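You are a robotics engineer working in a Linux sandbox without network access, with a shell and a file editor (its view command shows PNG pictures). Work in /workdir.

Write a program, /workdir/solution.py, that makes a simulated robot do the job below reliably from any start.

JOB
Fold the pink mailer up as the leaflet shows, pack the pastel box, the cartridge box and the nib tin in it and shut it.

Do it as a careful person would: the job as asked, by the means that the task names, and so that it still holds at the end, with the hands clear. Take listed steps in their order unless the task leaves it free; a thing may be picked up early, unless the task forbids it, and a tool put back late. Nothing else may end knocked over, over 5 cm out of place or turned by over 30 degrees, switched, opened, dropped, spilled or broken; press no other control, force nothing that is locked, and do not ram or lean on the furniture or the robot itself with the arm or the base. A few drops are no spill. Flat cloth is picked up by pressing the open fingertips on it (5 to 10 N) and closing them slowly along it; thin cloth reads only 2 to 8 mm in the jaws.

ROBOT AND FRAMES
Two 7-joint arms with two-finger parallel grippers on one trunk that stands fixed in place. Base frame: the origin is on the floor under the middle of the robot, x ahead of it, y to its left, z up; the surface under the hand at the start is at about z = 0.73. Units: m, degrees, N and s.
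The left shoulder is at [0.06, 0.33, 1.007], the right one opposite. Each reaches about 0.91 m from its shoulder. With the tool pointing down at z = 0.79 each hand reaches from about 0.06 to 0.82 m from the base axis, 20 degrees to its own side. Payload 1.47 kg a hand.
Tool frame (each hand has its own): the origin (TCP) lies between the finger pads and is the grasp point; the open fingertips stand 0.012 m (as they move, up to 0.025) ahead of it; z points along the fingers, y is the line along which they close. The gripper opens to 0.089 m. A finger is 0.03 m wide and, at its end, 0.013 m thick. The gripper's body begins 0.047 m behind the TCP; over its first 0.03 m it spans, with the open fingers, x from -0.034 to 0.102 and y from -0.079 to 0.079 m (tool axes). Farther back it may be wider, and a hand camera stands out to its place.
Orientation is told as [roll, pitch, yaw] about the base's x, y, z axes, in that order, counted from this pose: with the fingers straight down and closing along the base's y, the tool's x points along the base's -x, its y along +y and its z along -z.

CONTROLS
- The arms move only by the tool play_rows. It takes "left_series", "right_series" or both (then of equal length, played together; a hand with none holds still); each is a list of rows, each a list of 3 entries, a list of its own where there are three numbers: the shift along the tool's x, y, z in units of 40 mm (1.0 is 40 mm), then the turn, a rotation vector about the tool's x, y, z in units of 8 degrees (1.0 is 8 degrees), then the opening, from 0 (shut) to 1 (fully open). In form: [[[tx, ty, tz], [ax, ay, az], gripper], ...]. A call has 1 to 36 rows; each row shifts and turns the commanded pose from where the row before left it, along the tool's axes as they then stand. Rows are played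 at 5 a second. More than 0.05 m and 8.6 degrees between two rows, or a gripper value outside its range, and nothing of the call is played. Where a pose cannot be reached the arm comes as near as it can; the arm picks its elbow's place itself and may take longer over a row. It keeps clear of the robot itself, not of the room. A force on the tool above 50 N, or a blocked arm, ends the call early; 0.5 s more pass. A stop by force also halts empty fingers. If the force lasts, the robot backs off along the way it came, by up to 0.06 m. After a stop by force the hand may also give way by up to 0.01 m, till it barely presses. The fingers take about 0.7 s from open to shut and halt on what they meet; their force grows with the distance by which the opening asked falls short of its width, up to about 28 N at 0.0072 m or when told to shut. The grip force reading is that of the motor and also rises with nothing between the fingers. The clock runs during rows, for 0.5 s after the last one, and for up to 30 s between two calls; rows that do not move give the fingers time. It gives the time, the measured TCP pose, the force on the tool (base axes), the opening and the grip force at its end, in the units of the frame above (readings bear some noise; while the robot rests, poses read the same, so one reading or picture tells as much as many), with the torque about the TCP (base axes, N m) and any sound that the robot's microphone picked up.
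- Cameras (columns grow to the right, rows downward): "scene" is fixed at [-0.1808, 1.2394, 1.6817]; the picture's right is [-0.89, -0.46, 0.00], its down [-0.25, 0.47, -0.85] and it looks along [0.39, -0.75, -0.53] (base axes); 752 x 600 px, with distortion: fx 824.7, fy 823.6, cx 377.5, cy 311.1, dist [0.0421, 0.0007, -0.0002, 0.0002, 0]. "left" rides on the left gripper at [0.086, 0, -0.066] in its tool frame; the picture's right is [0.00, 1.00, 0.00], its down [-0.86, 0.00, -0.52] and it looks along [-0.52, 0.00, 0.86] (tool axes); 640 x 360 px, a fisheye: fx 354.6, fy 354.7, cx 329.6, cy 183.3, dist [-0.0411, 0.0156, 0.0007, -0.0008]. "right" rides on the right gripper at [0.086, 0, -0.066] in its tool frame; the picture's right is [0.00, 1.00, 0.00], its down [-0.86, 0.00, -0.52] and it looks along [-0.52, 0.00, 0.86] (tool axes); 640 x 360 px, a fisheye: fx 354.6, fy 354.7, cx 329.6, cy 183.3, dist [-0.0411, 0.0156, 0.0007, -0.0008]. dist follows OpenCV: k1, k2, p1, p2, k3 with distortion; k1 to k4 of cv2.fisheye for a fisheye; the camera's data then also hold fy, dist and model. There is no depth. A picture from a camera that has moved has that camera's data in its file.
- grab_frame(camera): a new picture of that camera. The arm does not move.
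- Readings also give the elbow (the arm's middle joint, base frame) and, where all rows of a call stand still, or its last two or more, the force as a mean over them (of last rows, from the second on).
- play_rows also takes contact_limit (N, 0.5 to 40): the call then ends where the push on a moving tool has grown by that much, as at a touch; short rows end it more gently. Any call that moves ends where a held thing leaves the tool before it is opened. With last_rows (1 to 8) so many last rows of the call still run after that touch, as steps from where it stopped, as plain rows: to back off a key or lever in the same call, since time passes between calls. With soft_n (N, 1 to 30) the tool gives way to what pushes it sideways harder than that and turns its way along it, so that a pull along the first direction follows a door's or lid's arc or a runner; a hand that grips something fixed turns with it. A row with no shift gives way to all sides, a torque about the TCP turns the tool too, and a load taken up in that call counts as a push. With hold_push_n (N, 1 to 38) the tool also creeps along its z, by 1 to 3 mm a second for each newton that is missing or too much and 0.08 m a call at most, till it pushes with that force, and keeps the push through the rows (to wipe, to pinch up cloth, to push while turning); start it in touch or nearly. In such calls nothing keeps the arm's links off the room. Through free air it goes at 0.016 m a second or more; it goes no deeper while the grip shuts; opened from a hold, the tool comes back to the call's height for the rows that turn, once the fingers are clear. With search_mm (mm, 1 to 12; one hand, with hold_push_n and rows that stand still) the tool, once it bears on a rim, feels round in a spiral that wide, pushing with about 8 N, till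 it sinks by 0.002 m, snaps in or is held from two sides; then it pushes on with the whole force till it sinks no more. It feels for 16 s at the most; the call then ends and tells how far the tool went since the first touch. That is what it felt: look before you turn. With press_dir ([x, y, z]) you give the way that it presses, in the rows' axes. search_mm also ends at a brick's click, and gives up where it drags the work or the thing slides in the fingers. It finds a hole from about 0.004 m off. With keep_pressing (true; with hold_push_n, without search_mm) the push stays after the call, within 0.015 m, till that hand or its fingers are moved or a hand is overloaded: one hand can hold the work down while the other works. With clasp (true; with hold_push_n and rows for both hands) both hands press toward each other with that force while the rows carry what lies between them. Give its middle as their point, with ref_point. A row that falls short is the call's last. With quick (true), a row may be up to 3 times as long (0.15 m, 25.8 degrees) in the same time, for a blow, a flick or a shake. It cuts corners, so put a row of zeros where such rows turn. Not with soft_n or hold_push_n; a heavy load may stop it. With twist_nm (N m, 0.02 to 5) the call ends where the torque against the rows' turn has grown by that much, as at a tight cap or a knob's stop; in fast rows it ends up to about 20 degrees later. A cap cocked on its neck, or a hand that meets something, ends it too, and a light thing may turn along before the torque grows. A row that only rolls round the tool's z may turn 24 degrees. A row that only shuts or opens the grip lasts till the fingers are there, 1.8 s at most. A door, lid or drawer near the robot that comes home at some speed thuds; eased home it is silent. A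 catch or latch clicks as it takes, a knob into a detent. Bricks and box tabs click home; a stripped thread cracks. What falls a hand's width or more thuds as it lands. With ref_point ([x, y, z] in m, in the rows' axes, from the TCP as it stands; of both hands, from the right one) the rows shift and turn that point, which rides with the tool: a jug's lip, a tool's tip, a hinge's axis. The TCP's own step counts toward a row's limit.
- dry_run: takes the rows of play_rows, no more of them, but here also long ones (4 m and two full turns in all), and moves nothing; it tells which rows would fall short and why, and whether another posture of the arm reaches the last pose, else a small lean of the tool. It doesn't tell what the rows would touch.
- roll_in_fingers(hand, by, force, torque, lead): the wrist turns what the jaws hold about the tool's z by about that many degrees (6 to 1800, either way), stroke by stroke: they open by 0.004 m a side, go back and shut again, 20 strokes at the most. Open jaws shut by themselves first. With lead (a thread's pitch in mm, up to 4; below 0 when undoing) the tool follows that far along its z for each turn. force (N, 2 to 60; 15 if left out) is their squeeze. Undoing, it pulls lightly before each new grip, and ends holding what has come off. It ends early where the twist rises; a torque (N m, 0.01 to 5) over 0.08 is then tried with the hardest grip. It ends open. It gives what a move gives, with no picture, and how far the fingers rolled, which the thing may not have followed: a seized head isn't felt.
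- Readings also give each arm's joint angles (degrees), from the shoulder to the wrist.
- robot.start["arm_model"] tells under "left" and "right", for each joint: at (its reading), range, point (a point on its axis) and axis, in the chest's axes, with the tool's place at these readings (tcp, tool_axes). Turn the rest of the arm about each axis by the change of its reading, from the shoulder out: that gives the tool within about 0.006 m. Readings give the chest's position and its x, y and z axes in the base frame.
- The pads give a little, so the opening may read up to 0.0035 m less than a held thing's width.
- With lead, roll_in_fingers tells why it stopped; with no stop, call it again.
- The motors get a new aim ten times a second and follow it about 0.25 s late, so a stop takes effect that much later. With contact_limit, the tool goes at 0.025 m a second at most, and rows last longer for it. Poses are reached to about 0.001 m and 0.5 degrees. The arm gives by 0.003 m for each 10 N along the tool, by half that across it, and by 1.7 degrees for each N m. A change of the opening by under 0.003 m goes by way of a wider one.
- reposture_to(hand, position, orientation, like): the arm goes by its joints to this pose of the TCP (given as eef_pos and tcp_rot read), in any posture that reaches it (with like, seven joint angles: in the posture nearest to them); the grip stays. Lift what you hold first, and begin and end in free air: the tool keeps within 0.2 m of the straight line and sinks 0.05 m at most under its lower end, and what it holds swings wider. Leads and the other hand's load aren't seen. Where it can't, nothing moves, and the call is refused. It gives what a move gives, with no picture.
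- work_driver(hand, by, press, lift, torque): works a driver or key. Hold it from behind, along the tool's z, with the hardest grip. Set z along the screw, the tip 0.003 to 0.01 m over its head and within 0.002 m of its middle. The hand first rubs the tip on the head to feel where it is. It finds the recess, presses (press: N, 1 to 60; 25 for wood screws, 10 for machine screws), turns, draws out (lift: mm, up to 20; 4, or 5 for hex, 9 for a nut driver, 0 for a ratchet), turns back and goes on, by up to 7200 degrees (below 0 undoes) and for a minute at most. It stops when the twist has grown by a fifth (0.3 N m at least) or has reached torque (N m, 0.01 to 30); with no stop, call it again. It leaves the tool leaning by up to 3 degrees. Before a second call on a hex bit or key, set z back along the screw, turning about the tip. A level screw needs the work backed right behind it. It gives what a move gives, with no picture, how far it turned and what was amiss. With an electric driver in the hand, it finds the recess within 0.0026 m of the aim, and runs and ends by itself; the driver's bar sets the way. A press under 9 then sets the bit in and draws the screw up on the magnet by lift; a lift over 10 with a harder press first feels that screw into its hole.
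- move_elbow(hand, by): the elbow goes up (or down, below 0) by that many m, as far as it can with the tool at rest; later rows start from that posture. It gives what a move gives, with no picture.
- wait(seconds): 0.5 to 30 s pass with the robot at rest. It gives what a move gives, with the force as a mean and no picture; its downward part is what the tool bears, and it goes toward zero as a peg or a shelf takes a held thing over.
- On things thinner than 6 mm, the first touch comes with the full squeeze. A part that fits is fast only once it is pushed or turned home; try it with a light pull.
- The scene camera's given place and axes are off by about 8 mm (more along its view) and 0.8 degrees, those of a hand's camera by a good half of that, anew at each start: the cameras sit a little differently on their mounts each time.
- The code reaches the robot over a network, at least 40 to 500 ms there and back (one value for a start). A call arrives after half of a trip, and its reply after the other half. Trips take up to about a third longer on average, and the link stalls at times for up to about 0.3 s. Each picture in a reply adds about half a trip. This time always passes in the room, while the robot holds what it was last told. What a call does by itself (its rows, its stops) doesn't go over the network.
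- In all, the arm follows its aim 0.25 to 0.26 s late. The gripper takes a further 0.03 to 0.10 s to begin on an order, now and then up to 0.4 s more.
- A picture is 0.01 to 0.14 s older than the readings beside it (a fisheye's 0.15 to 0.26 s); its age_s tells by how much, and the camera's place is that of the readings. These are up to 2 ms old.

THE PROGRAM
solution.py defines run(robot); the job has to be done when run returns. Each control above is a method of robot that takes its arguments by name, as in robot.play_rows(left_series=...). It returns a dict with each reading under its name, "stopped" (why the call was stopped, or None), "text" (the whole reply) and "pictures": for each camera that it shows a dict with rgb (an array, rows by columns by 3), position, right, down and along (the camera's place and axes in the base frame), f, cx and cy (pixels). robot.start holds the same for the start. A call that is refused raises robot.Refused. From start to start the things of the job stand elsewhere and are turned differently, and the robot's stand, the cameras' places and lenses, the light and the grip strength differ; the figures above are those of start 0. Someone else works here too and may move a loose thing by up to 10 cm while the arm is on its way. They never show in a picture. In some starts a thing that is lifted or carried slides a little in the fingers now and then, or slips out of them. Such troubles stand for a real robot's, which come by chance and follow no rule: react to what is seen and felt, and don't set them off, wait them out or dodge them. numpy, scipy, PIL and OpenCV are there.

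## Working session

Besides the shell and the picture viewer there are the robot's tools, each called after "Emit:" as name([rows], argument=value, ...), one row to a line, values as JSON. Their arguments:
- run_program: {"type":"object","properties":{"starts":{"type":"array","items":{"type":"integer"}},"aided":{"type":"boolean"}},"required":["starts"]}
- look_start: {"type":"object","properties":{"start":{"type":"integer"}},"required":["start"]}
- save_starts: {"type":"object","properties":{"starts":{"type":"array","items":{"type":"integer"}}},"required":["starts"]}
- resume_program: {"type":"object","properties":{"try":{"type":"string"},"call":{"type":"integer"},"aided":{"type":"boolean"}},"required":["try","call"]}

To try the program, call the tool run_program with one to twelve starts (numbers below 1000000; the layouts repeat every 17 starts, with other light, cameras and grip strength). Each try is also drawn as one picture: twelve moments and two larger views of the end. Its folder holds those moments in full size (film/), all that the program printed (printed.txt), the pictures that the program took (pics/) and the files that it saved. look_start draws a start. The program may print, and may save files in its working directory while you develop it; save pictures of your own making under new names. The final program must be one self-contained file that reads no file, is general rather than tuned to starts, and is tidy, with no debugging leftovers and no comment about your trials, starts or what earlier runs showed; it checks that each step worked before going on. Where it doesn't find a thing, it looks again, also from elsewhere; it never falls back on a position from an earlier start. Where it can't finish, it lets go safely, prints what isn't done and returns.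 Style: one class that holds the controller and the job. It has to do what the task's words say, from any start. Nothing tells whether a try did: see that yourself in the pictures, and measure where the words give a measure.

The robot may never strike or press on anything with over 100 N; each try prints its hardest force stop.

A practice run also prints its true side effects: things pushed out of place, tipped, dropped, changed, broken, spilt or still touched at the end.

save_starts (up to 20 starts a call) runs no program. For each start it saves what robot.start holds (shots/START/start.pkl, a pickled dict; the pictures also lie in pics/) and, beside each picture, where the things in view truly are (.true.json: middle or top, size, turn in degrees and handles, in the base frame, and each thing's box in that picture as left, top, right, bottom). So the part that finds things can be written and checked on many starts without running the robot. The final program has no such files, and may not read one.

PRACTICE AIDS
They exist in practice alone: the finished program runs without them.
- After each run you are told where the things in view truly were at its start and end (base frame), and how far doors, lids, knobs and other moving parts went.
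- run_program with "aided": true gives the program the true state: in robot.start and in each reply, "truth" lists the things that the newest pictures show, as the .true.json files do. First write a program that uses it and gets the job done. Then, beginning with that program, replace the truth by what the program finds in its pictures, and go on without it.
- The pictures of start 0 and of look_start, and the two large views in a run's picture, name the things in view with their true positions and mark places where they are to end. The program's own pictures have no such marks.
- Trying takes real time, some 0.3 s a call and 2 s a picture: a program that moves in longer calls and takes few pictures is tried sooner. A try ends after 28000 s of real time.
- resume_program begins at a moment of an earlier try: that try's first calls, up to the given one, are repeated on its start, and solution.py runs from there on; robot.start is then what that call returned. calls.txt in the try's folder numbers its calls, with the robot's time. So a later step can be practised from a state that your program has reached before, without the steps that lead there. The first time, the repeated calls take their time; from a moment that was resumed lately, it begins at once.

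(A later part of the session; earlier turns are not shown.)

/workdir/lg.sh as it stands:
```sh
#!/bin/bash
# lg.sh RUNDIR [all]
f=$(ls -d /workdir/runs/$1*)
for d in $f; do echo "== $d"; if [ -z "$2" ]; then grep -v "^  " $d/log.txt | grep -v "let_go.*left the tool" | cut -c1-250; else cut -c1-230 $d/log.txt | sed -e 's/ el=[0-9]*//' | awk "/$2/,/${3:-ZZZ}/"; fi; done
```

```bash
cd /workdir; ./lg.sh 128_start42 'MARK after fold_back' ' 268 ' | cut -c1-200 | sed -e 's/<fold_[a-z]*:[0-9]*//' | head -120
```

```text
== /workdir/runs/128_start42
MARK after fold_back [] call 159 t 381.2 wall 304
  160 l t=384 fly:384<hold:413 tip=[-59.3 -12.4 101.9] err=[-1.9  0.4 -0.8] F=[ 0.7  0.7 -0.2] gap=4.4 q=[-78, -24, 108, 128, 52, 42, 85] oF=[-0.6  0.4  0.1]
  161 l t=387 hold:414<pin_floor:971 tip=[-32.6  -4.3   6.9] err=[-0.1  0.9  5.4] F=[ 0.  -1.6 13.1] gap=4.0 q=[-93, -38, 128, 123, 72, 39, 74] oF=[ 0.   0.  -0.5]
  162 l t=388 hold:420<pin_floor:971 tip=[-32.5  -4.2   6.8] err=[-0.1  1.5 10.3] F=[-2.1 -4.4 19.9] gap=4.6 q=[-93, -39, 128, 123, 72, 39, 74] oF=[ 0.1 -0.4  0. ]
  163 l t=390 hold:420<pin_floor:971 tip=[-32.4  -5.2   5.9] err=[ 0.6  1.6 11.8] F=[-1.3 -6.4 26.2] gap=0.0 q=[-93, -39, 128, 123, 72, 39, 74] oF=[ 0.5 -1.1  0. ]
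  164 r t=392 fly:384 tip=[141.3 -71.7 197. ] err=[ 1.3 -1.7 -0.3] F=[-0.   0.1  0. ] gap=88.9 q=[5, -15, 19, 137, 6, 58, 146] oF=[-1.2 -6.5 26.1]
SEE 165 r fold_ears:1283 [480.2 -24.7 -90.1] err [-0.1 -0.8 -0.1] q=0.93/0.2 fw=87/84 bw=84/86 l=6/1 rfe=-10/-13 rbe=-7/-5 lfe=-12/-13 lbe=-18/-20
  166 r t=396 fly:384<fold_back_ear:1036 tip=[163.8  93.4  24.5] err=[-0.2  1.4  0.5] F=[ 0.6 -0.4 -1.2] gap=0.0 q=[-45, 44, 65, 134, 61, -16, 26] oF=[-0.8 -6.5 26.3]
  167 r t=400 fold_back_ear:1038 tip=[70.4 29.8 25.4] err=[ 0.3 -0.2  1.4] F=[ 0.9 -0.7  0.5] gap=0.0 q=[-38, 55, 74, 141, 55, -38, 39] oF=[-1.2 -6.4 24.4]
  169 r t=409 fold_back_ear:1040 tip=[154.2   0.   60. ] err=[ 0.2 -0.   0. ] F=[ 0.4 -0.4  0. ] gap=0.0 q=[-64, 44, 88, 153, 61, -27, 32] oF=[-1.1 -4.4 23.2]
  170 r t=413 fly:384<make_way:625 tip=[404.5 -82.9 278.7] err=[-0.9 -3.2 -1.3] F=[ 0.5 -0.1 -0. ] gap=88.8 q=[-143, 35, 138, 131, -23, 78, 96] oF=[-0.7 -5.1 24.8]
  171 r t=417 fly:386<make_way:625 tip=[405.9 -79.8 280.1] err=[ 0.6 -0.1  0.1] F=[-0.8 -0.2  0. ] gap=88.8 q=[-18, -24, 2, 131, 1, 73, 73] oF=[-0.4 -4.7 24.7]
  172 r t=418 fly:387<make_way:625 tip=[406.  -80.3 280.3] err=[ 0.6 -0.5  0.3] F=[-0.  -0.1 -0.5] gap=88.8 q=[-19, -24, 2, 131, 1, 73, 73] oF=[-0.5 -4.9 24.4]
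  173 r t=421 fly:384 tip=[142.2 -72.6 200.8] err=[ 2.2 -2.6  3.6] F=[-0.4 -0.  -0.4] gap=88.8 q=[-12, -18, 35, 136, 12, 59, 140] oF=[-0.5 -4.7 24.7]
SEE 174 r fold_ears:1284 [481.2 -24.5 -90.2] err [-0.3 -0.9  0. ] q=0.90/0.3 fw=90/84 bw=79/79 l=7/1 rfe=-2/-13 rbe=86/85 lfe=-12/-13 lbe=-18/-20
  175 r t=424 fly:384<fold_front_ear:1049 tip=[ 117.3 -120.7   50.6] err=[-0.7  0.3  0.7] F=[-0.   0.2  0.2] gap=49.9 q=[-6, -4, 39, 152, 6, 31, 118] oF=[ 0.1 -5.  24.9]
  176 r t=429 fold_front_ear:1050 tip=[ 60.6 -45.5  22.6] err=[-0.4 -1.   0.7] F=[ 1.  -2.  -1.3] gap=12.2 q=[1, 18, 32, 133, -18, 33, 136] oF=[-0.3 -2.7 24. ]
  177 r t=431 fold_front_ear:1052 tip=[135.1 -40.9  23.1] err=[ 0.2 -1.   1.1] F=[-0.5  0.3  0.4] gap=38.5 q=[-8, 12, 31, 140, -13, 30, 124] oF=[-0.2 -2.  24.4]
  178 r t=434 fly:384 tip=[140.   39.3 198.6] err=[ 0.  -0.7  1.3] F=[0.1 0.3 0.2] gap=89.0 q=[-11, 6, 32, 115, -4, 60, 93] oF=[-0.2 -2.3 23.9]
SEE 179 r fold_ears:1285 [484.4 -24.1 -89.5] err [-0.2  0.3 -0.3] q=0.91/0.3 fw=82/84 bw=79/79 l=0/1 rfe=92/90 rbe=89/85 lfe=-18/-13 lbe=-18/-20
!  180 left let_go:976 stopped in row 6 (left hand): the held thing left the tool; the commanded pose is now the measured one
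  180 l t=436 let_go:976 tip=[-34.3  -7.3   8.3] err=[0. 0. 0.] F=[-0.1 -0.5 -0.9] gap=4.1 q=[-93, -38, 128, 123, 72, 38, 73] oF=[ 0.4 -0.5 -0.6]
  181 r t=437 let_go:976 tip=[140.8  35.  197.3] err=[ 0.  -0.2 -0. ] F=[0.2 1.7 0.4] gap=89.0 q=[-11, 6, 32, 115, -4, 59, 93] oF=[0.1 0.4 0. ]
  182 l t=438 let_go:976 tip=[-58.3 -15.7 101.9] err=[ 0.1 -0.1  0.1] F=[-0.4 -0.7 -0.3] gap=4.1 q=[-78, -24, 108, 129, 52, 41, 85] oF=[ 0.3 -0.4  0.2]
  183 l t=442 fly:384<make_way:625 tip=[-456.   -79.   279.3] err=[-1.2  1.2 -0.7] F=[-0.8 -0.  -0.1] gap=88.7 q=[-54, -28, 31, 131, 14, 75, 60] oF=[ 0.1 -0.2  0.2]
  184 l t=446 fly:384 tip=[-143.   -70.7  199.3] err=[-3.  -0.7  2.1] F=[ 0.5  0.  -0.2] gap=88.7 q=[-52, -39, 71, 129, 39, 70, 125] oF=[-0.   0.2 -0. ]
SEE 185 l fold_ears:1288 [482.2 -23.8 -89.1] err [-0.2  0.1 -0.4] q=0.91/0.2 fw=76/ bw=78/ l=3/1 rfe=96/90 rbe=82/85 lfe=0/-13 lbe=-22/
MARK after fold_ears ['right'] call 186 t 447.1 wall 357
  187 r t=449 fly:384<hold:413 tip=[ 57.2 -12.6 102.2] err=[-0.2  0.3 -0.5] F=[0.3 0.5 0.3] gap=4.7 q=[-9, 5, 36, 136, 16, 30, 103] oF=[-1.2  0.5  0. ]
  188 r t=453 hold:414<pin_floor:971 tip=[31.5 -3.4  7. ] err=[-0.8  1.9  5.5] F=[-0.9 -1.   9. ] gap=4.3 q=[2, 24, 27, 134, 3, 14, 113] oF=[ 0.1  0.5 -1. ]
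  189 r t=454 hold:420<pin_floor:971 tip=[31.4 -3.2  6.6] err=[-0.7  2.4 11.2] F=[ 4.6 -6.1 22. ] gap=4.9 q=[3, 24, 27, 133, 2, 14, 113] oF=[0.2 0.4 0.9]
  190 r t=456 hold:420<pin_floor:971 tip=[31.1 -4.8  6. ] err=[-2.2  2.3 12.2] F=[ 3.5 -6.2 24.4] gap=0.1 q=[3, 24, 27, 134, 3, 13, 113] oF=[-0.3  0.3 -1.1]
  191 l t=460 fly:384<make_way:625 tip=[-454.1  -76.9  282. ] err=[ 1. -2.  2.] F=[-0.4  0.2 -0. ] gap=88.7 q=[-50, -28, 28, 131, 13, 75, 61] oF=[ 2.5 -5.6 24.7]
  192 l t=464 fly:384 tip=[-142.5  -70.7  199.1] err=[-2.5 -0.7  1.9] F=[ 0.4 -0.1 -0. ] gap=88.7 q=[-49, -35, 70, 130, 36, 68, 128] oF=[ 2.2 -5.2 24.6]
SEE 193 l fold_ears:1283 [482.5 -23.4 -89. ] err [-0.5 -0.6 -0.4] q=0.93/0.3 fw=76/82 bw=77/79 l=5/1 rfe=96/90 rbe=86/85 lfe=-0/-13 lbe=-22/
  194 l t=468 fly:384<fold_back_ear:1036 tip=[-165.2   90.9   24.6] err=[-1.1 -1.1  0.6] F=[-0.5 -0.3  0.3] gap=0.0 q=[-120, -30, 138, 129, 111, 30, 16] oF=[ 3.4 -5.5 24. ]
  195 l t=471 fold_back_ear:1038 tip=[-70.2  30.5  25.7] err=[-0.2  0.4  1.7] F=[-1.  -0.4  0.1] gap=0.0 q=[-109, -27, 144, 129, 124, 18, 14] oF=[ 1.9 -5.4 24.4]
  197 l t=480 fold_back_ear:1040 tip=[-153.7   -0.3   60.7] err=[ 0.3 -0.4  0.7] F=[-0.2  0.  -0.3] gap=0.0 q=[-109, -9, 137, 143, 118, 15, 7] oF=[ 1.8 -4.8 24.9]
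  198 l t=485 fly:384<make_way:625 tip=[-454.2  -75.2  279.8] err=[ 0.5 -0.3 -0.3] F=[-0.5 -0.1 -0. ] gap=88.9 q=[-140, 36, 136, 130, -25, 79, 97] oF=[ 2.2 -4.4 24. ]
  199 l t=489 fly:386<make_way:625 tip=[-454.6  -75.   281. ] err=[ 0.1 -0.2  0.9] F=[-0.6 -0.3  0.5] gap=88.9 q=[-18, -24, 1, 131, 0, 73, 73] oF=[ 1.4 -4.2 23.9]
  200 l t=490 fly:387<make_way:625 tip=[-455.   -75.1  280.4] err=[-0.3 -0.2  0.3] F=[ 0.  -0.  -0.3] gap=88.9 q=[-18, -24, 1, 131, 0, 73, 73] oF=[ 1.9 -3.9 23.4]
  201 l t=493 fly:384 tip=[-143.3  -71.1  198.7] err=[-3.3 -1.1  1.4] F=[ 0.4  0.4 -0.2] gap=88.9 q=[-11, -13, 40, 132, 10, 58, 149] oF=[ 1.4 -3.9 23.4]
SEE 202 l fold_ears:1284 [483.5 -22.9 -88.9] err [-0.5 -0.5 -0.3] q=0.95/0.3 fw=76/82 bw=76/78 l=5/1 rfe=97/90 rbe=86/85 lfe=0/-13 lbe=87/86
  203 l t=496 fly:384<fold_front_ear:1049 tip=[-118.  -122.2   48.6] err=[ 0.  -1.2 -1.3] F=[-0.2  0.2  0.3] gap=49.7 q=[-5, 2, 43, 147, -3, 32, 132] oF=[ 1.6 -3.3 23.9]
!  204 left fold_front_ear:1050 stopped in row 16 (right hand): the force on the tool passed its limit at 50 N (the readings are from after the stop); the commanded pose is now the meas
  204 l t=500 fold_front_ear:1050 tip=[-66.1 -43.6  21.1] err=[0. 0. 0.] F=[ 0.1 -0.6  1.7] gap=8.5 q=[5, 23, 32, 126, -22, 36, 144] oF=[-0.1  1.5  2.9]
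  205 l t=502 fold_front_ear:1052 tip=[-135.   -39.2   21.9] err=[-0.   0.8 -0.2] F=[0.9 0.5 0.4] gap=38.7 q=[-4, 17, 32, 135, -17, 32, 133] oF=[ 0.9 -0.4  4.2]
  206 l t=505 fly:384 tip=[-138.8   38.7  200.3] err=[ 1.3 -1.3  3.1] F=[0.1 0.1 0.3] gap=88.7 q=[-8, 10, 36, 111, -7, 61, 101] oF=[ 0.1 -0.   4.2]
SEE 207 l fold_ears:1285 [484.7 -22.6 -91.6] err [-0.4  0.6 -0.1] q=0.94/0.3 fw=83/85 bw=78/78 l=-0/1 rfe=92/90 rbe=86/85 lfe=93/88 lbe=86/86
MARK after fold_ears ['left'] call 208 t 506.8 wall 407
  209 l t=509 fly:384<square_back:1078 tip=[ -2.1 136.4 214.2] err=[-2.1 -0.4 -0.8] F=[0.9 0.7 1.3] gap=0.0 q=[17, 46, 30, 54, -21, 85, 130] oF=[-0.7 -0.2  5. ]
  210 l t=514 square_back:1079 tip=[ -3.7  40.6 180.6] err=[-3.7  2.6  0.6] F=[-1.6  5.4  0.1] gap=0.0 q=[9, 27, 35, 92, -17, 67, 136] oF=[-0.  -7.4  7.3]
  211 l t=516 square_back:1080 tip=[ -2.2  92.  215.2] err=[-2.2  0.   0.2] F=[0.4 0.3 0.7] gap=0.0 q=[13, 36, 32, 72, -18, 78, 133] oF=[-0.1 -2.   4.7]
  212 l t=518 fly:384<square_back:1081 tip=[-172.   -19.9  217. ] err=[-2.   0.2  2. ] F=[ 0.  -0.4 -0. ] gap=0.0 q=[-10, -5, 33, 121, 3, 64, 110] oF=[ 0.4 -1.6  5. ]
  213 l t=520 fly:384 tip=[-141.4  -66.8  198.5] err=[-1.3  3.3  1.2] F=[ 0.1  0.1 -0.2] gap=88.9 q=[-9, -10, 38, 130, 7, 58, 148] oF=[ 0.1 -1.7  4.6]
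SEE 214 l fold_side:1295 [476.9 -22.4 -86.5] err [-0.4 -1.1 -0.6] q=0.97/0.2 fw=80/85 bw=88/89 l=1/1 rfe=90/90 rbe=86/85 lfe=97/88 lbe=88/86
  215 l t=524 fly:384<meet_edge:958 tip=[-228.5   -6.3   19.2] err=[-0.  -1.2  0.5] F=[0.  0.3 0.2] gap=0.1 q=[-10, 13, 26, 140, -12, 29, 120] oF=[-0.3 -1.7  4.3]
  216 l t=526 meet_edge:959<raise_side:1063 tip=[-229.1   -6.9   -0.3] err=[-0.4 -1.6  2. ] F=[-1.7 -3.1  8.5] gap=0.1 q=[-12, 16, 27, 140, -17, 26, 123] oF=[-0.4 -1.4  4.6]
  217 l t=528 meet_edge:960<raise_side:1063 tip=[-220.5   -5.3    0.1] err=[-2.8  0.   2.4] F=[-5.3  0.4  5.3] gap=0.1 q=[-10, 17, 27, 139, -17, 27, 125] oF=[ 0.4 -1.3  4.8]
  218 l t=530 meet_edge:967<raise_side:1063 tip=[-219.5   -5.1   -0. ] err=[-3.9  0.1  1.8] F=[-6.8  0.   5.8] gap=0.1 q=[-10, 17, 27, 139, -18, 27, 125] oF=[ 1.  -0.8  5.3]
  219 l t=531 meet_edge:967<raise_side:1063 tip=[-219.1   -5.    -0. ] err=[-4.7  0.2  1.3] F=[-7.5 -0.2  7. ] gap=0.1 q=[-10, 17, 27, 139, -18, 27, 126] oF=[ 1.7 -1.   4.8]
  220 l t=532 meet_edge:967<raise_side:1063 tip=[-216.9   -5.    -0. ] err=[-3.3  0.3  0.5] F=[-7.   0.3  5.7] gap=0.1 q=[-9, 17, 27, 139, -18, 27, 126] oF=[ 2.3 -0.7  4.6]
  221 l t=533 meet_edge:967<raise_side:1063 tip=[-216.5   -5.5   -0. ] err=[-4.  -0.2 -0. ] F=[-6.1  1.5  2.8] gap=0.1 q=[-9, 17, 27, 139, -18, 27, 126] oF=[ 2.9 -1.3  5.3]
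  222 l t=535 meet_edge:967<raise_side:1063 tip=[-216.1   -5.6    0.1] err=[-5.2 -0.4  0. ] F=[-6.9  0.6  3.8] gap=0.1 q=[-9, 17, 27, 139, -18, 27, 126] oF=[ 2.9 -1.4  5.4]
  223 l t=540 raise_side:1064 tip=[-162.7   -5.3    3.1] err=[-0.6 -0.2  0.7] F=[-0.8  0.   3. ] gap=0.1 q=[-3, 20, 27, 134, -18, 30, 132] oF=[1.6 0.  5.4]
  224 l t=541 press:434<raise_side:1067 tip=[-160.9   -5.3    2.8] err=[-1.8 -0.3  0.4] F=[-2.8  0.   4.5] gap=0.1 q=[-2, 20, 27, 134, -19, 30, 133] oF=[ 1.  -0.2  4.7]
  225 l t=543 press:434<raise_side:1067 tip=[-157.5   -5.6    2.7] err=[-1.4 -0.6  0.3] F=[-1.5  0.6  2.6] gap=0.1 q=[-2, 20, 27, 133, -19, 30, 133] oF=[ 1.4 -0.2  4.7]
  226 l t=546 raise_side:1069 tip=[-112.2   -6.7   44.3] err=[-2.  -1.7 -0.6] F=[ 0.   0.1 -0.4] gap=0.1 q=[1, 18, 30, 128, -15, 38, 135] oF=[ 1.3 -0.5  4.1]
  227 l t=549 raise_side:1071 tip=[-231.9  -15.8  110.9] err=[-1.9 -0.8  0.9] F=[-0.  -0.1 -0.3] gap=0.1 q=[-11, -4, 28, 139, 3, 44, 109] oF=[ 1.3 -0.2  4.4]
  228 l t=551 fly:384 tip=[-144.2  -69.1  198.4] err=[-4.2  0.9  1.4] F=[ 0.4 -0.5  0.2] gap=88.2 q=[-11, -15, 41, 133, 11, 59, 151] oF=[ 1.5 -0.   4.7]
SEE 229 l fold_side:1296 [480.2 -36.2 -85.9] err [-0.8 -0.7 -0.6] q=0.98/0.3 fw=77/85 bw=85/87 l=4/1 rfe=95/90 rbe=86/85 lfe=93/88 lbe=90/85 low=-0/0 lwt=-23/ liw=27/
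  230 l t=555 fly:384<meet_edge:958 tip=[-231.2   -5.7   18.5] err=[-2.7 -0.5 -0.2] F=[-0.  -0.1 -0.1] gap=0.1 q=[-11, 14, 29, 139, -13, 30, 123] oF=[0.6 0.8 5.4]
  231 l t=557 meet_edge:959<raise_side:1063 tip=[-229.1   -6.4   -0. ] err=[-0.5 -1.   2.3] F=[-0.7 -2.5  6.8] gap=0.1 q=[-9, 17, 27, 139, -17, 27, 126] oF=[1.1 0.3 4.4]
  232 l t=559 meet_edge:960<raise_side:1063 tip=[-220.4   -6.2   -0. ] err=[-2.7 -0.8  2.3] F=[-4.6 -1.   6.6] gap=0.1 q=[-8, 18, 27, 138, -17, 28, 127] oF=[ 1.  -0.3  4.1]
  233 l t=561 meet_edge:967<raise_side:1063 tip=[-219.6   -6.     0.1] err=[-4.4 -0.6  1.7] F=[-8.  -1.6  7.6] gap=0.1 q=[-8, 18, 26, 138, -17, 28, 128] oF=[ 1.8 -0.2  4.5]
  234 l t=562 meet_edge:967<raise_side:1063 tip=[-218.7   -5.8   -0.1] err=[-4.  -0.4  0.6] F=[-7.2  0.3  4.5] gap=0.1 q=[-8, 18, 26, 138, -17, 28, 128] oF=[ 2.5 -0.5  4.8]
  235 l t=563 meet_edge:967<raise_side:1063 tip=[-217.    -5.8    0.1] err=[-3.3 -0.4  0.5] F=[-7.   0.1  4.5] gap=0.1 q=[-7, 18, 26, 137, -17, 28, 128] oF=[ 2.6 -0.5  5.5]
  236 l t=564 meet_edge:967<raise_side:1063 tip=[-216.8   -5.7    0.1] err=[-4.2 -0.3  0.2] F=[-8.6 -1.   5.6] gap=0.1 q=[-7, 18, 26, 137, -17, 28, 128] oF=[ 2.7 -0.5  4.8]
  237 l t=566 meet_edge:967<raise_side:1063 tip=[-216.1   -6.4   -0.2] err=[-3.7 -1.  -0.6] F=[-6.   0.5  2.7] gap=0.1 q=[-7, 18, 26, 137, -17, 28, 128] oF=[ 2.8 -0.7  5.1]
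  238 l t=571 raise_side:1064 tip=[-166.4   -6.7    0.9] err=[-4.2 -1.5 -1.8] F=[-4.3 -0.5 -0.6] gap=0.1 q=[-2, 22, 28, 132, -20, 31, 136] oF=[ 3.2 -0.1  6.6]
  239 l t=573 press:434<raise_side:1067 tip=[-163.    -6.9    0.7] err=[-3.4 -1.7 -2. ] F=[-4.9  0.1  0.4] gap=0.1 q=[-2, 22, 28, 132, -20, 31, 136] oF=[ 3.3 -0.4  5.6]
  240 l t=574 press:434<raise_side:1067 tip=[-161.2   -6.7    1.2] err=[-3.9 -1.6 -1.5] F=[-5.   0.6  0.6] gap=0.1 q=[-2, 22, 28, 132, -20, 31, 136] oF=[ 3.1 -0.3  5.3]
  241 l t=575 press:434<raise_side:1067 tip=[-159.5   -6.5    0.8] err=[-3.3 -1.3 -1.9] F=[-5.4  0.2  0.8] gap=0.1 q=[-1, 22, 28, 131, -20, 31, 136] oF=[ 3.1 -0.   5.6]
  242 l t=579 raise_side:1069 tip=[-109.3   -6.5   44.5] err=[ 0.9 -1.4 -0.4] F=[-2.3  0.5  0. ] gap=0.1 q=[2, 20, 31, 125, -16, 39, 138] oF=[ 2.2 -0.1  5.2]
  243 l t=581 raise_side:1071 tip=[-231.7  -18.1  110.6] err=[-1.7 -3.   0.6] F=[-0.9  0.5 -0.2] gap=0.1 q=[-11, -3, 30, 138, 2, 45, 112] oF=[2.9 0.6 5.5]
  244 l t=584 fly:384 tip=[-140.5  -70.5  194.3] err=[-0.5 -0.4 -2.8] F=[ 0.2 -0.1  0. ] gap=88.5 q=[-11, -12, 43, 132, 10, 58, 155] oF=[ 1.7 -0.   5.3]
SEE 245 l fold_side:1296 [482.9 -44.3 -85.5] err [-53.9  -0.4  -0.5] q=0.63/1.2 fw=87/84 bw=97/85 l=4/1 rfe=92/90 rbe=86/84 lfe=93/88 lbe=87/85 low=30/0 lwt=4/11 liw=66/20
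  246 l t=586 fly:384 tip=[-161.1  -68.8  254.2] err=[-1.   1.3 -2.9] F=[-0.5 -0.2  0.3] gap=88.5 q=[-11, -18, 38, 126, 12, 69, 150] oF=[ 2.1 -0.5  5.4]
  247 l t=588 fly:386 tip=[-160.6  -69.5  256.5] err=[-0.5  0.5 -0.6] F=[-0.2  0.6 -0.1] gap=88.5 q=[8, -16, 22, 127, 6, 68, 156] oF=[ 0.8 -1.1  5.2]
  248 l t=589 fly:387 tip=[-160.4  -69.5  256.8] err=[-0.4  0.5 -0.3] F=[ 0.1 -0.   0. ] gap=88.5 q=[8, -16, 22, 127, 6, 68, 156] oF=[ 1.5 -0.6  5.7]
SEE 249 l fold_side:1296 [480.9 -34.9 -85.2] err [-63.5  -1.6  -0.1] q=0.76/1.3 fw=77/84 bw=91/85 l=2/1 rfe=91/90 rbe=86/84 lfe=97/88 lbe=87/85 low=39/0 lwt=8/11 liw=68/20
!  OVERRIDE
!  FOLD left outer wall 39 0.4
!  FOLD left inner wall 68 19.7
  250 l t=592 fly:384<meet_edge:958 tip=[-227.8   -5.4   18.4] err=[ 0.7 -0.3 -0.3] F=[-0.1 -0.7 -0.4] gap=0.1 q=[9, 17, 17, 133, -9, 31, 128] oF=[1.7 1.1 3.5]
  251 l t=595 meet_edge:959<raise_side:1063 tip=[-228.9   -4.9    0.1] err=[-0.3  0.3  2.4] F=[-1.8 -2.9  7.7] gap=0.1 q=[10, 20, 16, 133, -11, 28, 129] oF=[1.2 0.5 4.1]
  252 l t=597 meet_edge:960<raise_side:1063 tip=[-218.6   -4.1   -0. ] err=[-0.9  1.1  2.3] F=[-2.6 -0.1  4.8] gap=0.1 q=[11, 21, 15, 132, -11, 29, 131] oF=[1.3 0.4 4.2]
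  253 l t=598 meet_edge:967<raise_side:1063 tip=[-214.8   -4.     0.2] err=[-0.7  1.3  2.1] F=[-3.1 -0.8  5.7] gap=0.1 q=[12, 21, 15, 131, -11, 29, 131] oF=[1.2 0.7 4.2]
  254 l t=600 meet_edge:967<raise_side:1063 tip=[-213.1   -3.7   -0. ] err=[-2.3  1.6  1.4] F=[-6.  -0.6  6.4] gap=0.1 q=[12, 21, 15, 131, -11, 29, 131] oF=[1.  0.2 3.9]
  255 l t=601 meet_edge:967<raise_side:1063 tip=[-209.5   -3.9   -0.1] err=[-0.4  1.4  0.6] F=[-3.7 -0.3  3.8] gap=0.1 q=[12, 21, 15, 130, -11, 30, 132] oF=[1.3 0.2 4.1]
  256 l t=602 meet_edge:967<raise_side:1063 tip=[-206.9   -3.6   -0.1] err=[-0.7  1.6  0.4] F=[-4.1 -0.2  4. ] gap=0.1 q=[13, 22, 15, 130, -11, 30, 132] oF=[1.  0.4 4. ]
  257 l t=604 meet_edge:967<raise_side:1063 tip=[-204.2   -3.9   -0. ] err=[-0.7  1.4  0.2] F=[-3.2  1.   3.8] gap=0.1 q=[13, 22, 15, 130, -11, 30, 132] oF=[1.3 0.4 3.8]
  258 l t=609 raise_side:1064 tip=[-163.2   -3.9    1.2] err=[-1.3  1.1 -0.9] F=[-3.5  0.7  1.4] gap=0.1 q=[17, 25, 15, 124, -12, 32, 136] oF=[2.  0.4 5.1]
  259 l t=611 press:434<raise_side:1067 tip=[-161.1   -3.4    2. ] err=[-2.1  1.6 -0.1] F=[-4.7 -0.2  0.8] gap=0.1 q=[18, 25, 15, 124, -12, 33, 136] oF=[ 1.9 -0.7  4.6]
  260 l t=612 press:434<raise_side:1067 tip=[-159.2   -3.9    1.9] err=[-2.5  1.1 -0.2] F=[-5.1  0.6  1.4] gap=0.1 q=[18, 25, 15, 124, -12, 33, 137] oF=[ 2.1 -0.8  4.3]
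  261 l t=614 press:434<raise_side:1067 tip=[-159.2   -4.     1.9] err=[-3.2  1.  -0.2] F=[-4.8  0.1  1.3] gap=0.1 q=[18, 25, 15, 124, -12, 33, 137] oF=[ 2.5 -0.3  4.6]
  262 l t=617 raise_side:1069 tip=[-111.5   -2.3   45.1] err=[-1.7  2.6  0.2] F=[-7.2 -0.7  2.4] gap=0.1 q=[21, 24, 17, 116, -10, 40, 139] oF=[ 6.1 -0.1  5.2]
  263 l t=619 raise_side:1071 tip=[-232.6  -16.2  111.6] err=[-2.7 -1.2  1.6] F=[ 0.3 -0.4  0.6] gap=0.1 q=[11, 2, 16, 132, -1, 45, 122] oF=[1.4 0.6 5.2]
  264 l t=622 fly:384 tip=[-138.9  -71.4  198.6] err=[ 1.1 -1.4  1.5] F=[ 0.2 -0.4 -0. ] gap=88.4 q=[18, -1, 22, 123, 0, 58, 170] oF=[1.2 0.2 3.9]
SEE 265 l fold_side:1296 [ 488.4 -105.8  -85.5] err [-0.9 -0.7 -0.4] q=0.81/0.4 fw=76/84 bw=83/84 l=3/1 rfe=96/90 rbe=86/84 lfe=94/88 lbe=87/86 low=33/34 lwt=31/12 liw=81/30
!  FOLD left inner wall 68 29.8
  266 l t=627 fly:384<roll_side:1101 tip=[-203.5    5.3   61.5] err=[-1.2  1.4 -0.5] F=[ 0.4 -0.7 -0.5] gap=54.7 q=[-16, 29, 48, 158, 16, -48, 18] oF=[ 0.5 -0.4  4. ]
!  267 left roll_side:1104<latch_side:1109 stopped in row 15 (left hand): the force on the tool passed its limit at 59 N (the readings are from after the stop) (hand on the other arm); the commanded p
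  267 l t=631 roll_side:1104<latch_side:1109 tip=[-89.1   9.3  79.9] err=[0. 0. 0.] F=[-2.6  0.5  2.8] gap=54.7 q=[15, 29, 40, 138, 49, -40, 4] oF=[ 1.9  1.3 -0.5]
!  268 left latch_side:1110 stopped in row 6 (left hand): the force on the tool passed its limit at 50 N (the readings are from after the stop) (hand on the other arm); the commanded po
```

View /workdir/runs/128_start42/film.png

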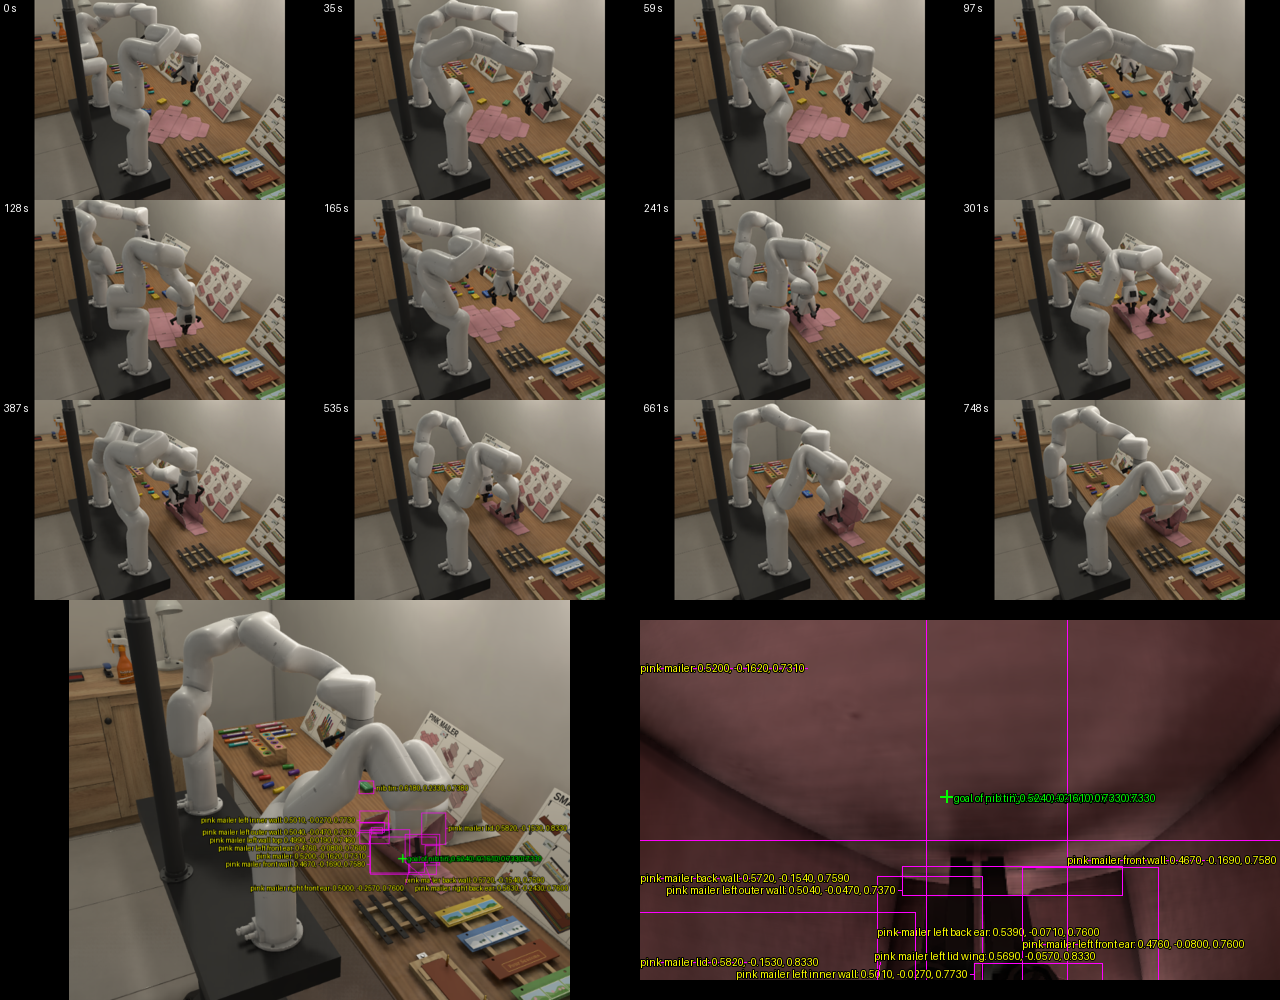

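```bash
cd /workdir; grep -h "packed_at" runs/128_start{35,36,38,40,43}/log.txt | grep THING | cut -c1-150; grep -h "^!  204" runs/128_start42/log.txt; sed -n '/^ *20[3-5]/p' runs/128_start42/calls.txt | cut -c1-300; ./lg.sh 128_start38 ' 226 ' ' 240 ' | cut -c1-200;  ./lg.sh 128_start38 ' 306 ' ' 323 ' | cut -c1-200; ./lg.sh 128_start40 ' 96 ' ' 103 ' | cut -c1-200
```

```text
THING 348 pastel box packed_at:776<pack_thing:1322 [ 479.6 -116.2    1.3] 0.93 ([0.477, -0.116, 0.742], 2.0, 0)
THING 357 pastel box packed_at:776<pack_aside:1334 [480.9 -84.8  -1.4] 0.88 ([0.479, -0.086, 0.742], -4.0, 0)
THING 375 cartridge box packed_at:776<pack_thing:1322 [ 473.6 -153.9    3.2] 0.97 ([0.472, -0.153, 0.741], 2.0, 0)
THING 384 cartridge box packed_at:776<pack_aside:1334 [ 475.5 -177.3    2.7] 0.94 ([0.474, -0.176, 0.741], 3.0, 0)
THING 404 nib tin packed_at:776<pack_thing:1322 [ 473.  -133.5    0.6] 0.84 ([0.469, -0.134, 0.741], 2.0, 0)
THING 326 pastel box packed_at:776<pack_thing:1322 [476.5 -14.8  -2.1] 0.93 ([0.472, -0.015, 0.742], -3.0, 0)
THING 335 pastel box packed_at:776<pack_aside:1334 [478.8  17.5  -0.9] 0.91 ([0.475, 0.016, 0.742], -3.0, 0)
THING 355 cartridge box packed_at:776<pack_thing:1322 [469.9 -52.   -2.5] 0.95 ([0.467, -0.052, 0.741], 178.0, 0)
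THING 364 cartridge box packed_at:776<pack_aside:1334 [469.1 -76.4  -2.4] 0.93 ([0.466, -0.075, 0.741], 178.0, 0)
THING 386 nib tin packed_at:776<pack_thing:1322 [473.2 -31.   -2.4] 0.87 ([0.468, -0.031, 0.741], -2.0, 0)
THING 329 pastel box packed_at:776<pack_thing:1322 [472.2 -10.3   3.9] 0.95 ([0.471, -0.011, 0.742], 4.0, 0)
THING 337 pastel box packed_at:776<pack_aside:1334 [474.8  21.2 175.5] 0.94 ([0.473, 0.02, 0.742], -6.0, 0)
THING 358 cartridge box packed_at:776<pack_thing:1322 [466.3 -45.3   5.2] 0.96 ([0.465, -0.045, 0.741], 5.0, 0)
THING 366 cartridge box packed_at:776<pack_aside:1334 [468.9 -70.1   4.2] 0.92 ([0.468, -0.069, 0.741], 5.0, 0)
THING 388 nib tin packed_at:776<pack_thing:1322 [475.2 -32.9  -2. ] 0.93 ([0.471, -0.033, 0.75], -1.0, 32)
THING 352 pastel box packed_at:776<pack_thing:1322 [497.  -13.8   0. ] 0.94 ([0.493, -0.014, 0.742], -1.0, 0)
THING 360 pastel box packed_at:776<pack_aside:1334 [500.   18.2 174.6] 0.92 ([0.497, 0.017, 0.742], -7.0, 0)
THING 379 cartridge box packed_at:776<pack_thing:1322 [488.6 -50.8  -1.3] 0.93 ([0.485, -0.05, 0.741], 180.0, 0)
THING 387 cartridge box packed_at:776<pack_aside:1334 [487.9 -74.8  -2.7] 0.85 ([0.485, -0.074, 0.741], 180.0, 0)
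THING 407 nib tin packed_at:776<pack_thing:1322 [490.4 -30.6  -0. ] 0.88 ([0.486, -0.03, 0.741], 0.0, 0)
THING 305 pastel box packed_at:776<pack_thing:1322 [ 493.9 -119.6    0.8] 0.95 ([0.491, -0.12, 0.742], -180.0, 0)
THING 314 pastel box packed_at:776<pack_aside:1334 [493.8 -87.3 172.4] 0.90 ([0.492, -0.089, 0.742], 171.0, 0)
THING 332 cartridge box packed_at:776<pack_thing:1322 [ 486.3 -156.     0.9] 0.95 ([0.484, -0.155, 0.741], -179.0, 0)
THING 340 cartridge box packed_at:776<pack_aside:1334 [ 487.9 -180.5   -0.8] 0.85 ([0.485, -0.179, 0.741], -179.0, 0)
THING 357 nib tin packed_at:776<pack_thing:1322 [ 486.7 -135.6    1.3] 0.88 ([0.483, -0.136, 0.741], 1.0, 0)
!  204 left fold_front_ear:1050<fold_ears:1285 stopped in row 16 (right hand): the force on the tool passed its limit at 50 N (the readings are from after the stop); the commanded pose is now the measured one
203 496.4 s play_rows
204 500.1 s play_rows
205 502.4 s play_rows
== /workdir/runs/128_start38
  226 r t=525 meet_edge:960<raise_side:1063 tip=[221.8  -4.3  -0.1] err=[4.2 0.8 2.2] F=[ 8.  -0.3  6.6] gap=0.0 q=[-14, 17, 23, 138, -16, 26, 109] oF=[-3.2 -5.7 22.4]
  227 r t=526 meet_edge:967<raise_side:1063 tip=[221.7  -4.4  -0.1] err=[4.6 0.7 1.5] F=[8.9 0.2 4.4] gap=0.0 q=[-14, 17, 23, 138, -16, 26, 110] oF=[-3.4 -5.4 22.6]
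!  228 right raise_side:1064<fold_side:1296 stopped in row 13 (right hand): the force on the tool passed its limit at 50 N (the readings are from after the stop); the commanded pose is now the measure
  228 r t=530 raise_side:1064<fold_side:1296 tip=[192.   -3.2  46.9] err=[0. 0. 0.] F=[ 1.2 -0.2 -0.3] gap=0.0 q=[-13, 10, 27, 137, -9, 34, 108] oF=[-0.5  1.   3.2]
  229 r t=531 press:434<raise_side:1067 tip=[188.8  -3.8  47. ] err=[-0.2 -0.5  0.1] F=[1.5 0.1 0.5] gap=0.0 q=[-13, 10, 27, 137, -9, 34, 109] oF=[-1.5 -0.2  3.7]
  230 r t=532 press:434<raise_side:1067 tip=[186.5  -3.2  47.6] err=[0.5 0.1 0.7] F=[ 1.2 -0.1  0.8] gap=0.0 q=[-13, 10, 27, 137, -9, 34, 109] oF=[-1.3  0.6  3.7]
  231 r t=537 raise_side:1069<fold_side:1296 tip=[108.6  -5.4  45.3] err=[-1.5 -0.4  0.4] F=[0.  0.1 0. ] gap=0.0 q=[-4, 14, 28, 132, -12, 36, 120] oF=[-1.3 -0.   3.2]
  232 r t=539 raise_side:1071<fold_side:1296 tip=[229.2 -15.5 109.7] err=[-0.8 -0.6 -0.3] F=[ 0.1 -0.6 -0.2] gap=0.0 q=[-15, -2, 24, 138, 1, 44, 96] oF=[-0.4  1.1  4.3]
  233 r t=541 fly:384<fold_side:1296 tip=[139.4 -69.4 196.7] err=[-0.5  0.7 -0.5] F=[-0.1 -0.2  0. ] gap=88.7 q=[-13, -18, 35, 137, 12, 59, 136] oF=[-0.5  0.5  3.9]
SEE 234 r fold_side:1296 [472.4 -31.  -86.3] err [ 1.2 -0.5  0.6] q=0.83/0.3 fw=83/82 bw=86/88 l=2/1 rfe=94/90 rbe=88/86 row=-0/ rwt=4/ riw=76/ lfe=97/89 lbe=86/89 low=89/90 lwt=83/84 liw=97/95
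  235 r t=544 fly:384<meet_edge:958 tip=[227.7  -5.7  18.5] err=[-0.7 -0.7 -0.2] F=[-0.8 -0.2  0.6] gap=0.0 q=[-15, 14, 24, 138, -11, 30, 104] oF=[0.3 0.3 4. ]
  236 r t=547 meet_edge:959<raise_side:1063 tip=[227.8  -4.3  -0.3] err=[-0.6  0.9  2. ] F=[ 1.  -1.   6.1] gap=0.0 q=[-13, 17, 22, 138, -14, 27, 106] oF=[-0.4  0.7  4.1]
  237 r t=549 meet_edge:960<raise_side:1063 tip=[218.7  -4.   -0.1] err=[1.2 1.2 2.2] F=[ 4.2 -1.   6.4] gap=0.0 q=[-12, 18, 21, 137, -14, 27, 108] oF=[-0.4  0.3  3.7]
  238 r t=550 meet_edge:967<raise_side:1063 tip=[215.9  -4.4  -0. ] err=[1.1 0.8 1.6] F=[ 2.9 -1.5  7.1] gap=0.0 q=[-12, 18, 22, 137, -14, 27, 108] oF=[-0.8  0.3  3.8]
  239 r t=552 meet_edge:967<raise_side:1063 tip=[210.5  -4.8  -0.1] err=[-1.   0.4  0.8] F=[ 2.5 -0.   4.9] gap=0.0 q=[-11, 18, 22, 137, -14, 27, 109] oF=[-0.5  0.5  3.9]
  240 r t=553 meet_edge:967<raise_side:1063 tip=[207.3  -5.2  -0. ] err=[-0.5  0.1  0.5] F=[ 2.6 -0.5  3.8] gap=0.0 q=[-11, 18, 22, 137, -14, 27, 109] oF=[-0.8  0.4  4. ]
== /workdir/runs/128_start38
  306 l t=737 fly:384<pack_thing:1315 tip=[-140.9  -69.6  198.1] err=[-0.9  0.4  1. ] F=[ 0.2 -0.2 -0. ] gap=88.5 q=[16, -13, 17, 134, 4, 58, 160] oF=[ 0.5 -4.2 23.4]
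SEE 307 l pack_thing:1315<pack_aside:1331 [471.7 -24.1 -85.3] err [-0.3 -0.6 -0.3] q=0.93/0.3 fw=83/82 bw=83/86 l=4/-1 t=58/56 rfe=98/90 rbe=86/90 row=88/90 rwt=86/81 riw=97/98 rwi=95/103 lfe=93/ lbe=
  308 l t=742 fly:384<pick:706 tip=[-386.9  245.2  115.9] err=[ 0.5 -0.1  1. ] F=[-0.   0.1  0.1] gap=88.5 q=[-5, 37, 0, 84, 0, 60, 86] oF=[ 0.6 -3.8 23.2]
THING 309 pastel box pick:706<pack_thing:1319 [685.4 358.8  90.1] 0.98 ([0.686, 0.36, 0.739], 90.0, 0)
  310 l t=744 pick:712<pack_thing:1319 tip=[-383.1  246.3   29.7] err=[-0.3  0.2 -0.4] F=[-0.1 -0.9  0.4] gap=72.4 q=[-12, 45, 5, 84, 10, 53, 75] oF=[-0.6 -4.3 23. ]
!  311 left pick:713<pack_thing:1319 stopped in row 4 (left hand): the force on the tool changed by as much as was asked; the commanded pose now lies on the row's line, as far along as the tool got
  311 l t=745 pick:713<pack_thing:1319 tip=[-382.5  251.2   19.9] err=[0. 0. 0.] F=[-0.1 -1.3  2.5] gap=72.8 q=[-12, 46, 5, 84, 10, 51, 75] oF=[-0.4 -0.8  2.7]
  312 l t=747 pick:719<pack_thing:1319 tip=[-383.3  250.6   79. ] err=[-0.7 -0.5 -0.8] F=[-0.1 -1.3 -0.4] gap=72.4 q=[-12, 40, 5, 83, 10, 58, 76] oF=[-0.7  0.3  3. ]
  313 l t=750 fly:384<pick:706 tip=[-383.9  245.3  113. ] err=[-1.1 -0.8 -1.8] F=[-0.  -0.  -0.1] gap=88.3 q=[-4, 37, -1, 84, 0, 60, 85] oF=[ 0.4 -0.2  3.3]
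THING 314 pastel box pick:706<pack_thing:1319 [727.9 412.2  86.6] 0.97 ([0.727, 0.413, 0.739], 87.0, 0)
  315 l t=755 fly:384<pick:706 tip=[-394.9  288.2  113.5] err=[-0.1 -0.5 -1.3] F=[-0.1  0.1  0.1] gap=88.3 q=[-22, 50, 28, 66, -22, 69, -88] oF=[ 0.5 -0.5  3.5]
THING 316 pastel box pick:706<pack_thing:1319 [726.1 414.1  86.6] 0.97 ([0.727, 0.413, 0.739], 87.0, 0)
  317 l t=756 pick:712<pack_thing:1319 tip=[-397.2  286.7   29.4] err=[-0.4 -0.3 -0.7] F=[ 0.4 -0.4 -0.1] gap=72.5 q=[-16, 54, 22, 72, -34, 60, -77] oF=[ 1.3 -0.7  3.3]
  318 l t=758 pick:713<pack_thing:1319 tip=[-396.9  286.2    9.5] err=[-0.1 -0.7 -0.6] F=[0.1 0.7 0.3] gap=72.5 q=[-16, 56, 22, 72, -35, 58, -77] oF=[ 0.1 -0.5  2.9]
  319 l t=759 pick:714<pack_thing:1319 tip=[-396.8  286.4   10.5] err=[-0.3 -0.5 -0.9] F=[0.1 0.3 0.2] gap=49.9 q=[-16, 55, 22, 72, -35, 59, -77] oF=[0.3 0.1 3.1]
  320 l t=761 pick:716<pack_thing:1319 tip=[-396.9  287.    49.2] err=[-0.4  0.1 -2.2] F=[ 0.6 -1.3 -0.1] gap=49.9 q=[-16, 52, 22, 72, -33, 63, -78] oF=[0.4 0.1 3.9]
  321 l t=764 fly:384<stow:763 tip=[-236.5  -49.2   88.8] err=[-1.4  0.2 -0.2] F=[-0.1  0.8 -0.7] gap=49.9 q=[-27, -22, 54, 158, 26, 28, -170] oF=[-0.  -0.4  3.4]
  322 l t=768 stow:764<pack_thing:1321 tip=[-13.5 -16.2  36.5] err=[0.5 0.3 0.5] F=[ 0.8  0.  -0.8] gap=49.9 q=[-88, -31, 132, 124, 28, 30, -149] oF=[ 0.4 -0.1  3. ]
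INHAND 323 pastel box off [ 3.6 -0.3 -0.8] yaw 0 tilt 5
== /workdir/runs/128_start40
  96 l t=192 fly:384<push_blank:937 tip=[-154.2  -67.6   19.8] err=[ 0.7 -0.4 -0.2] F=[-0.9  0.   1. ] gap=0.0 q=[16, 1, 18, 154, 0, 25, -59] oF=[-0.   0.4 -0.1]
  97 l t=194 push_blank:938<place_blank:862 tip=[-155.1  -67.3    0.1] err=[0.2 0.6 3.1] F=[-0.5 -0.8  7.5] gap=0.0 q=[16, 5, 17, 154, -4, 21, -57] oF=[-0.6 -0.   0.5]
  98 l t=195 press:434<push_blank:939 tip=[-155.1  -67.3    0.1] err=[0.2 0.6 2.5] F=[ 0.2 -0.5  5. ] gap=0.0 q=[16, 5, 17, 154, -4, 20, -57] oF=[ 0.  -0.  -0.2]
!  99 left push_blank:941<place_blank:862 stopped in row 4 (left hand): the force on the tool passed its limit at 50 N (the readings are from after the stop); the commanded pose is now the measured on
  99 l t=196 push_blank:941<place_blank:862 tip=[-149.8  -62.2    0.1] err=[0. 0. 0.] F=[ 0.1 -0.4  0.8] gap=0.0 q=[16, 6, 17, 153, -5, 21, -56] oF=[-0.4 -0.3  0.4]
  100 l t=198 push_blank:946<place_blank:862 tip=[-153.6  -66.8   24.2] err=[ 0.4 -0.4 -0.9] F=[-0.6  0.8  0.4] gap=0.0 q=[15, 0, 18, 154, 0, 26, -60] oF=[-0.3 -1.  -0.6]
PUSH ('left', 33, np.float64(8.0)) [406.4 -21.2 -93.5]
  101 l t=202 fly:384<make_way:625 tip=[-449.7  -33.9  280.2] err=[0.3 0.1 0.2] F=[-0.6  0.2 -0.3] gap=88.8 q=[-36, -25, 16, 131, 7, 73, 67] oF=[ 0.   0.3 -0.2]
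  102 r t=205 fly:384<overlook:619 tip=[ 89.7  54.8 292.7] err=[-0.1  0.3  0.4] F=[-0.5  0.3 -0. ] gap=88.9 q=[-3, -6, 30, 112, 3, 74, 116] oF=[ 0.3 -0.1 -0.2]
SEE 103 r track_blank:870<place_blank:863 [406.6 -21.5 -93.6] err [-0.6 -0.2 -0.3] q=1.00/0.2 
```

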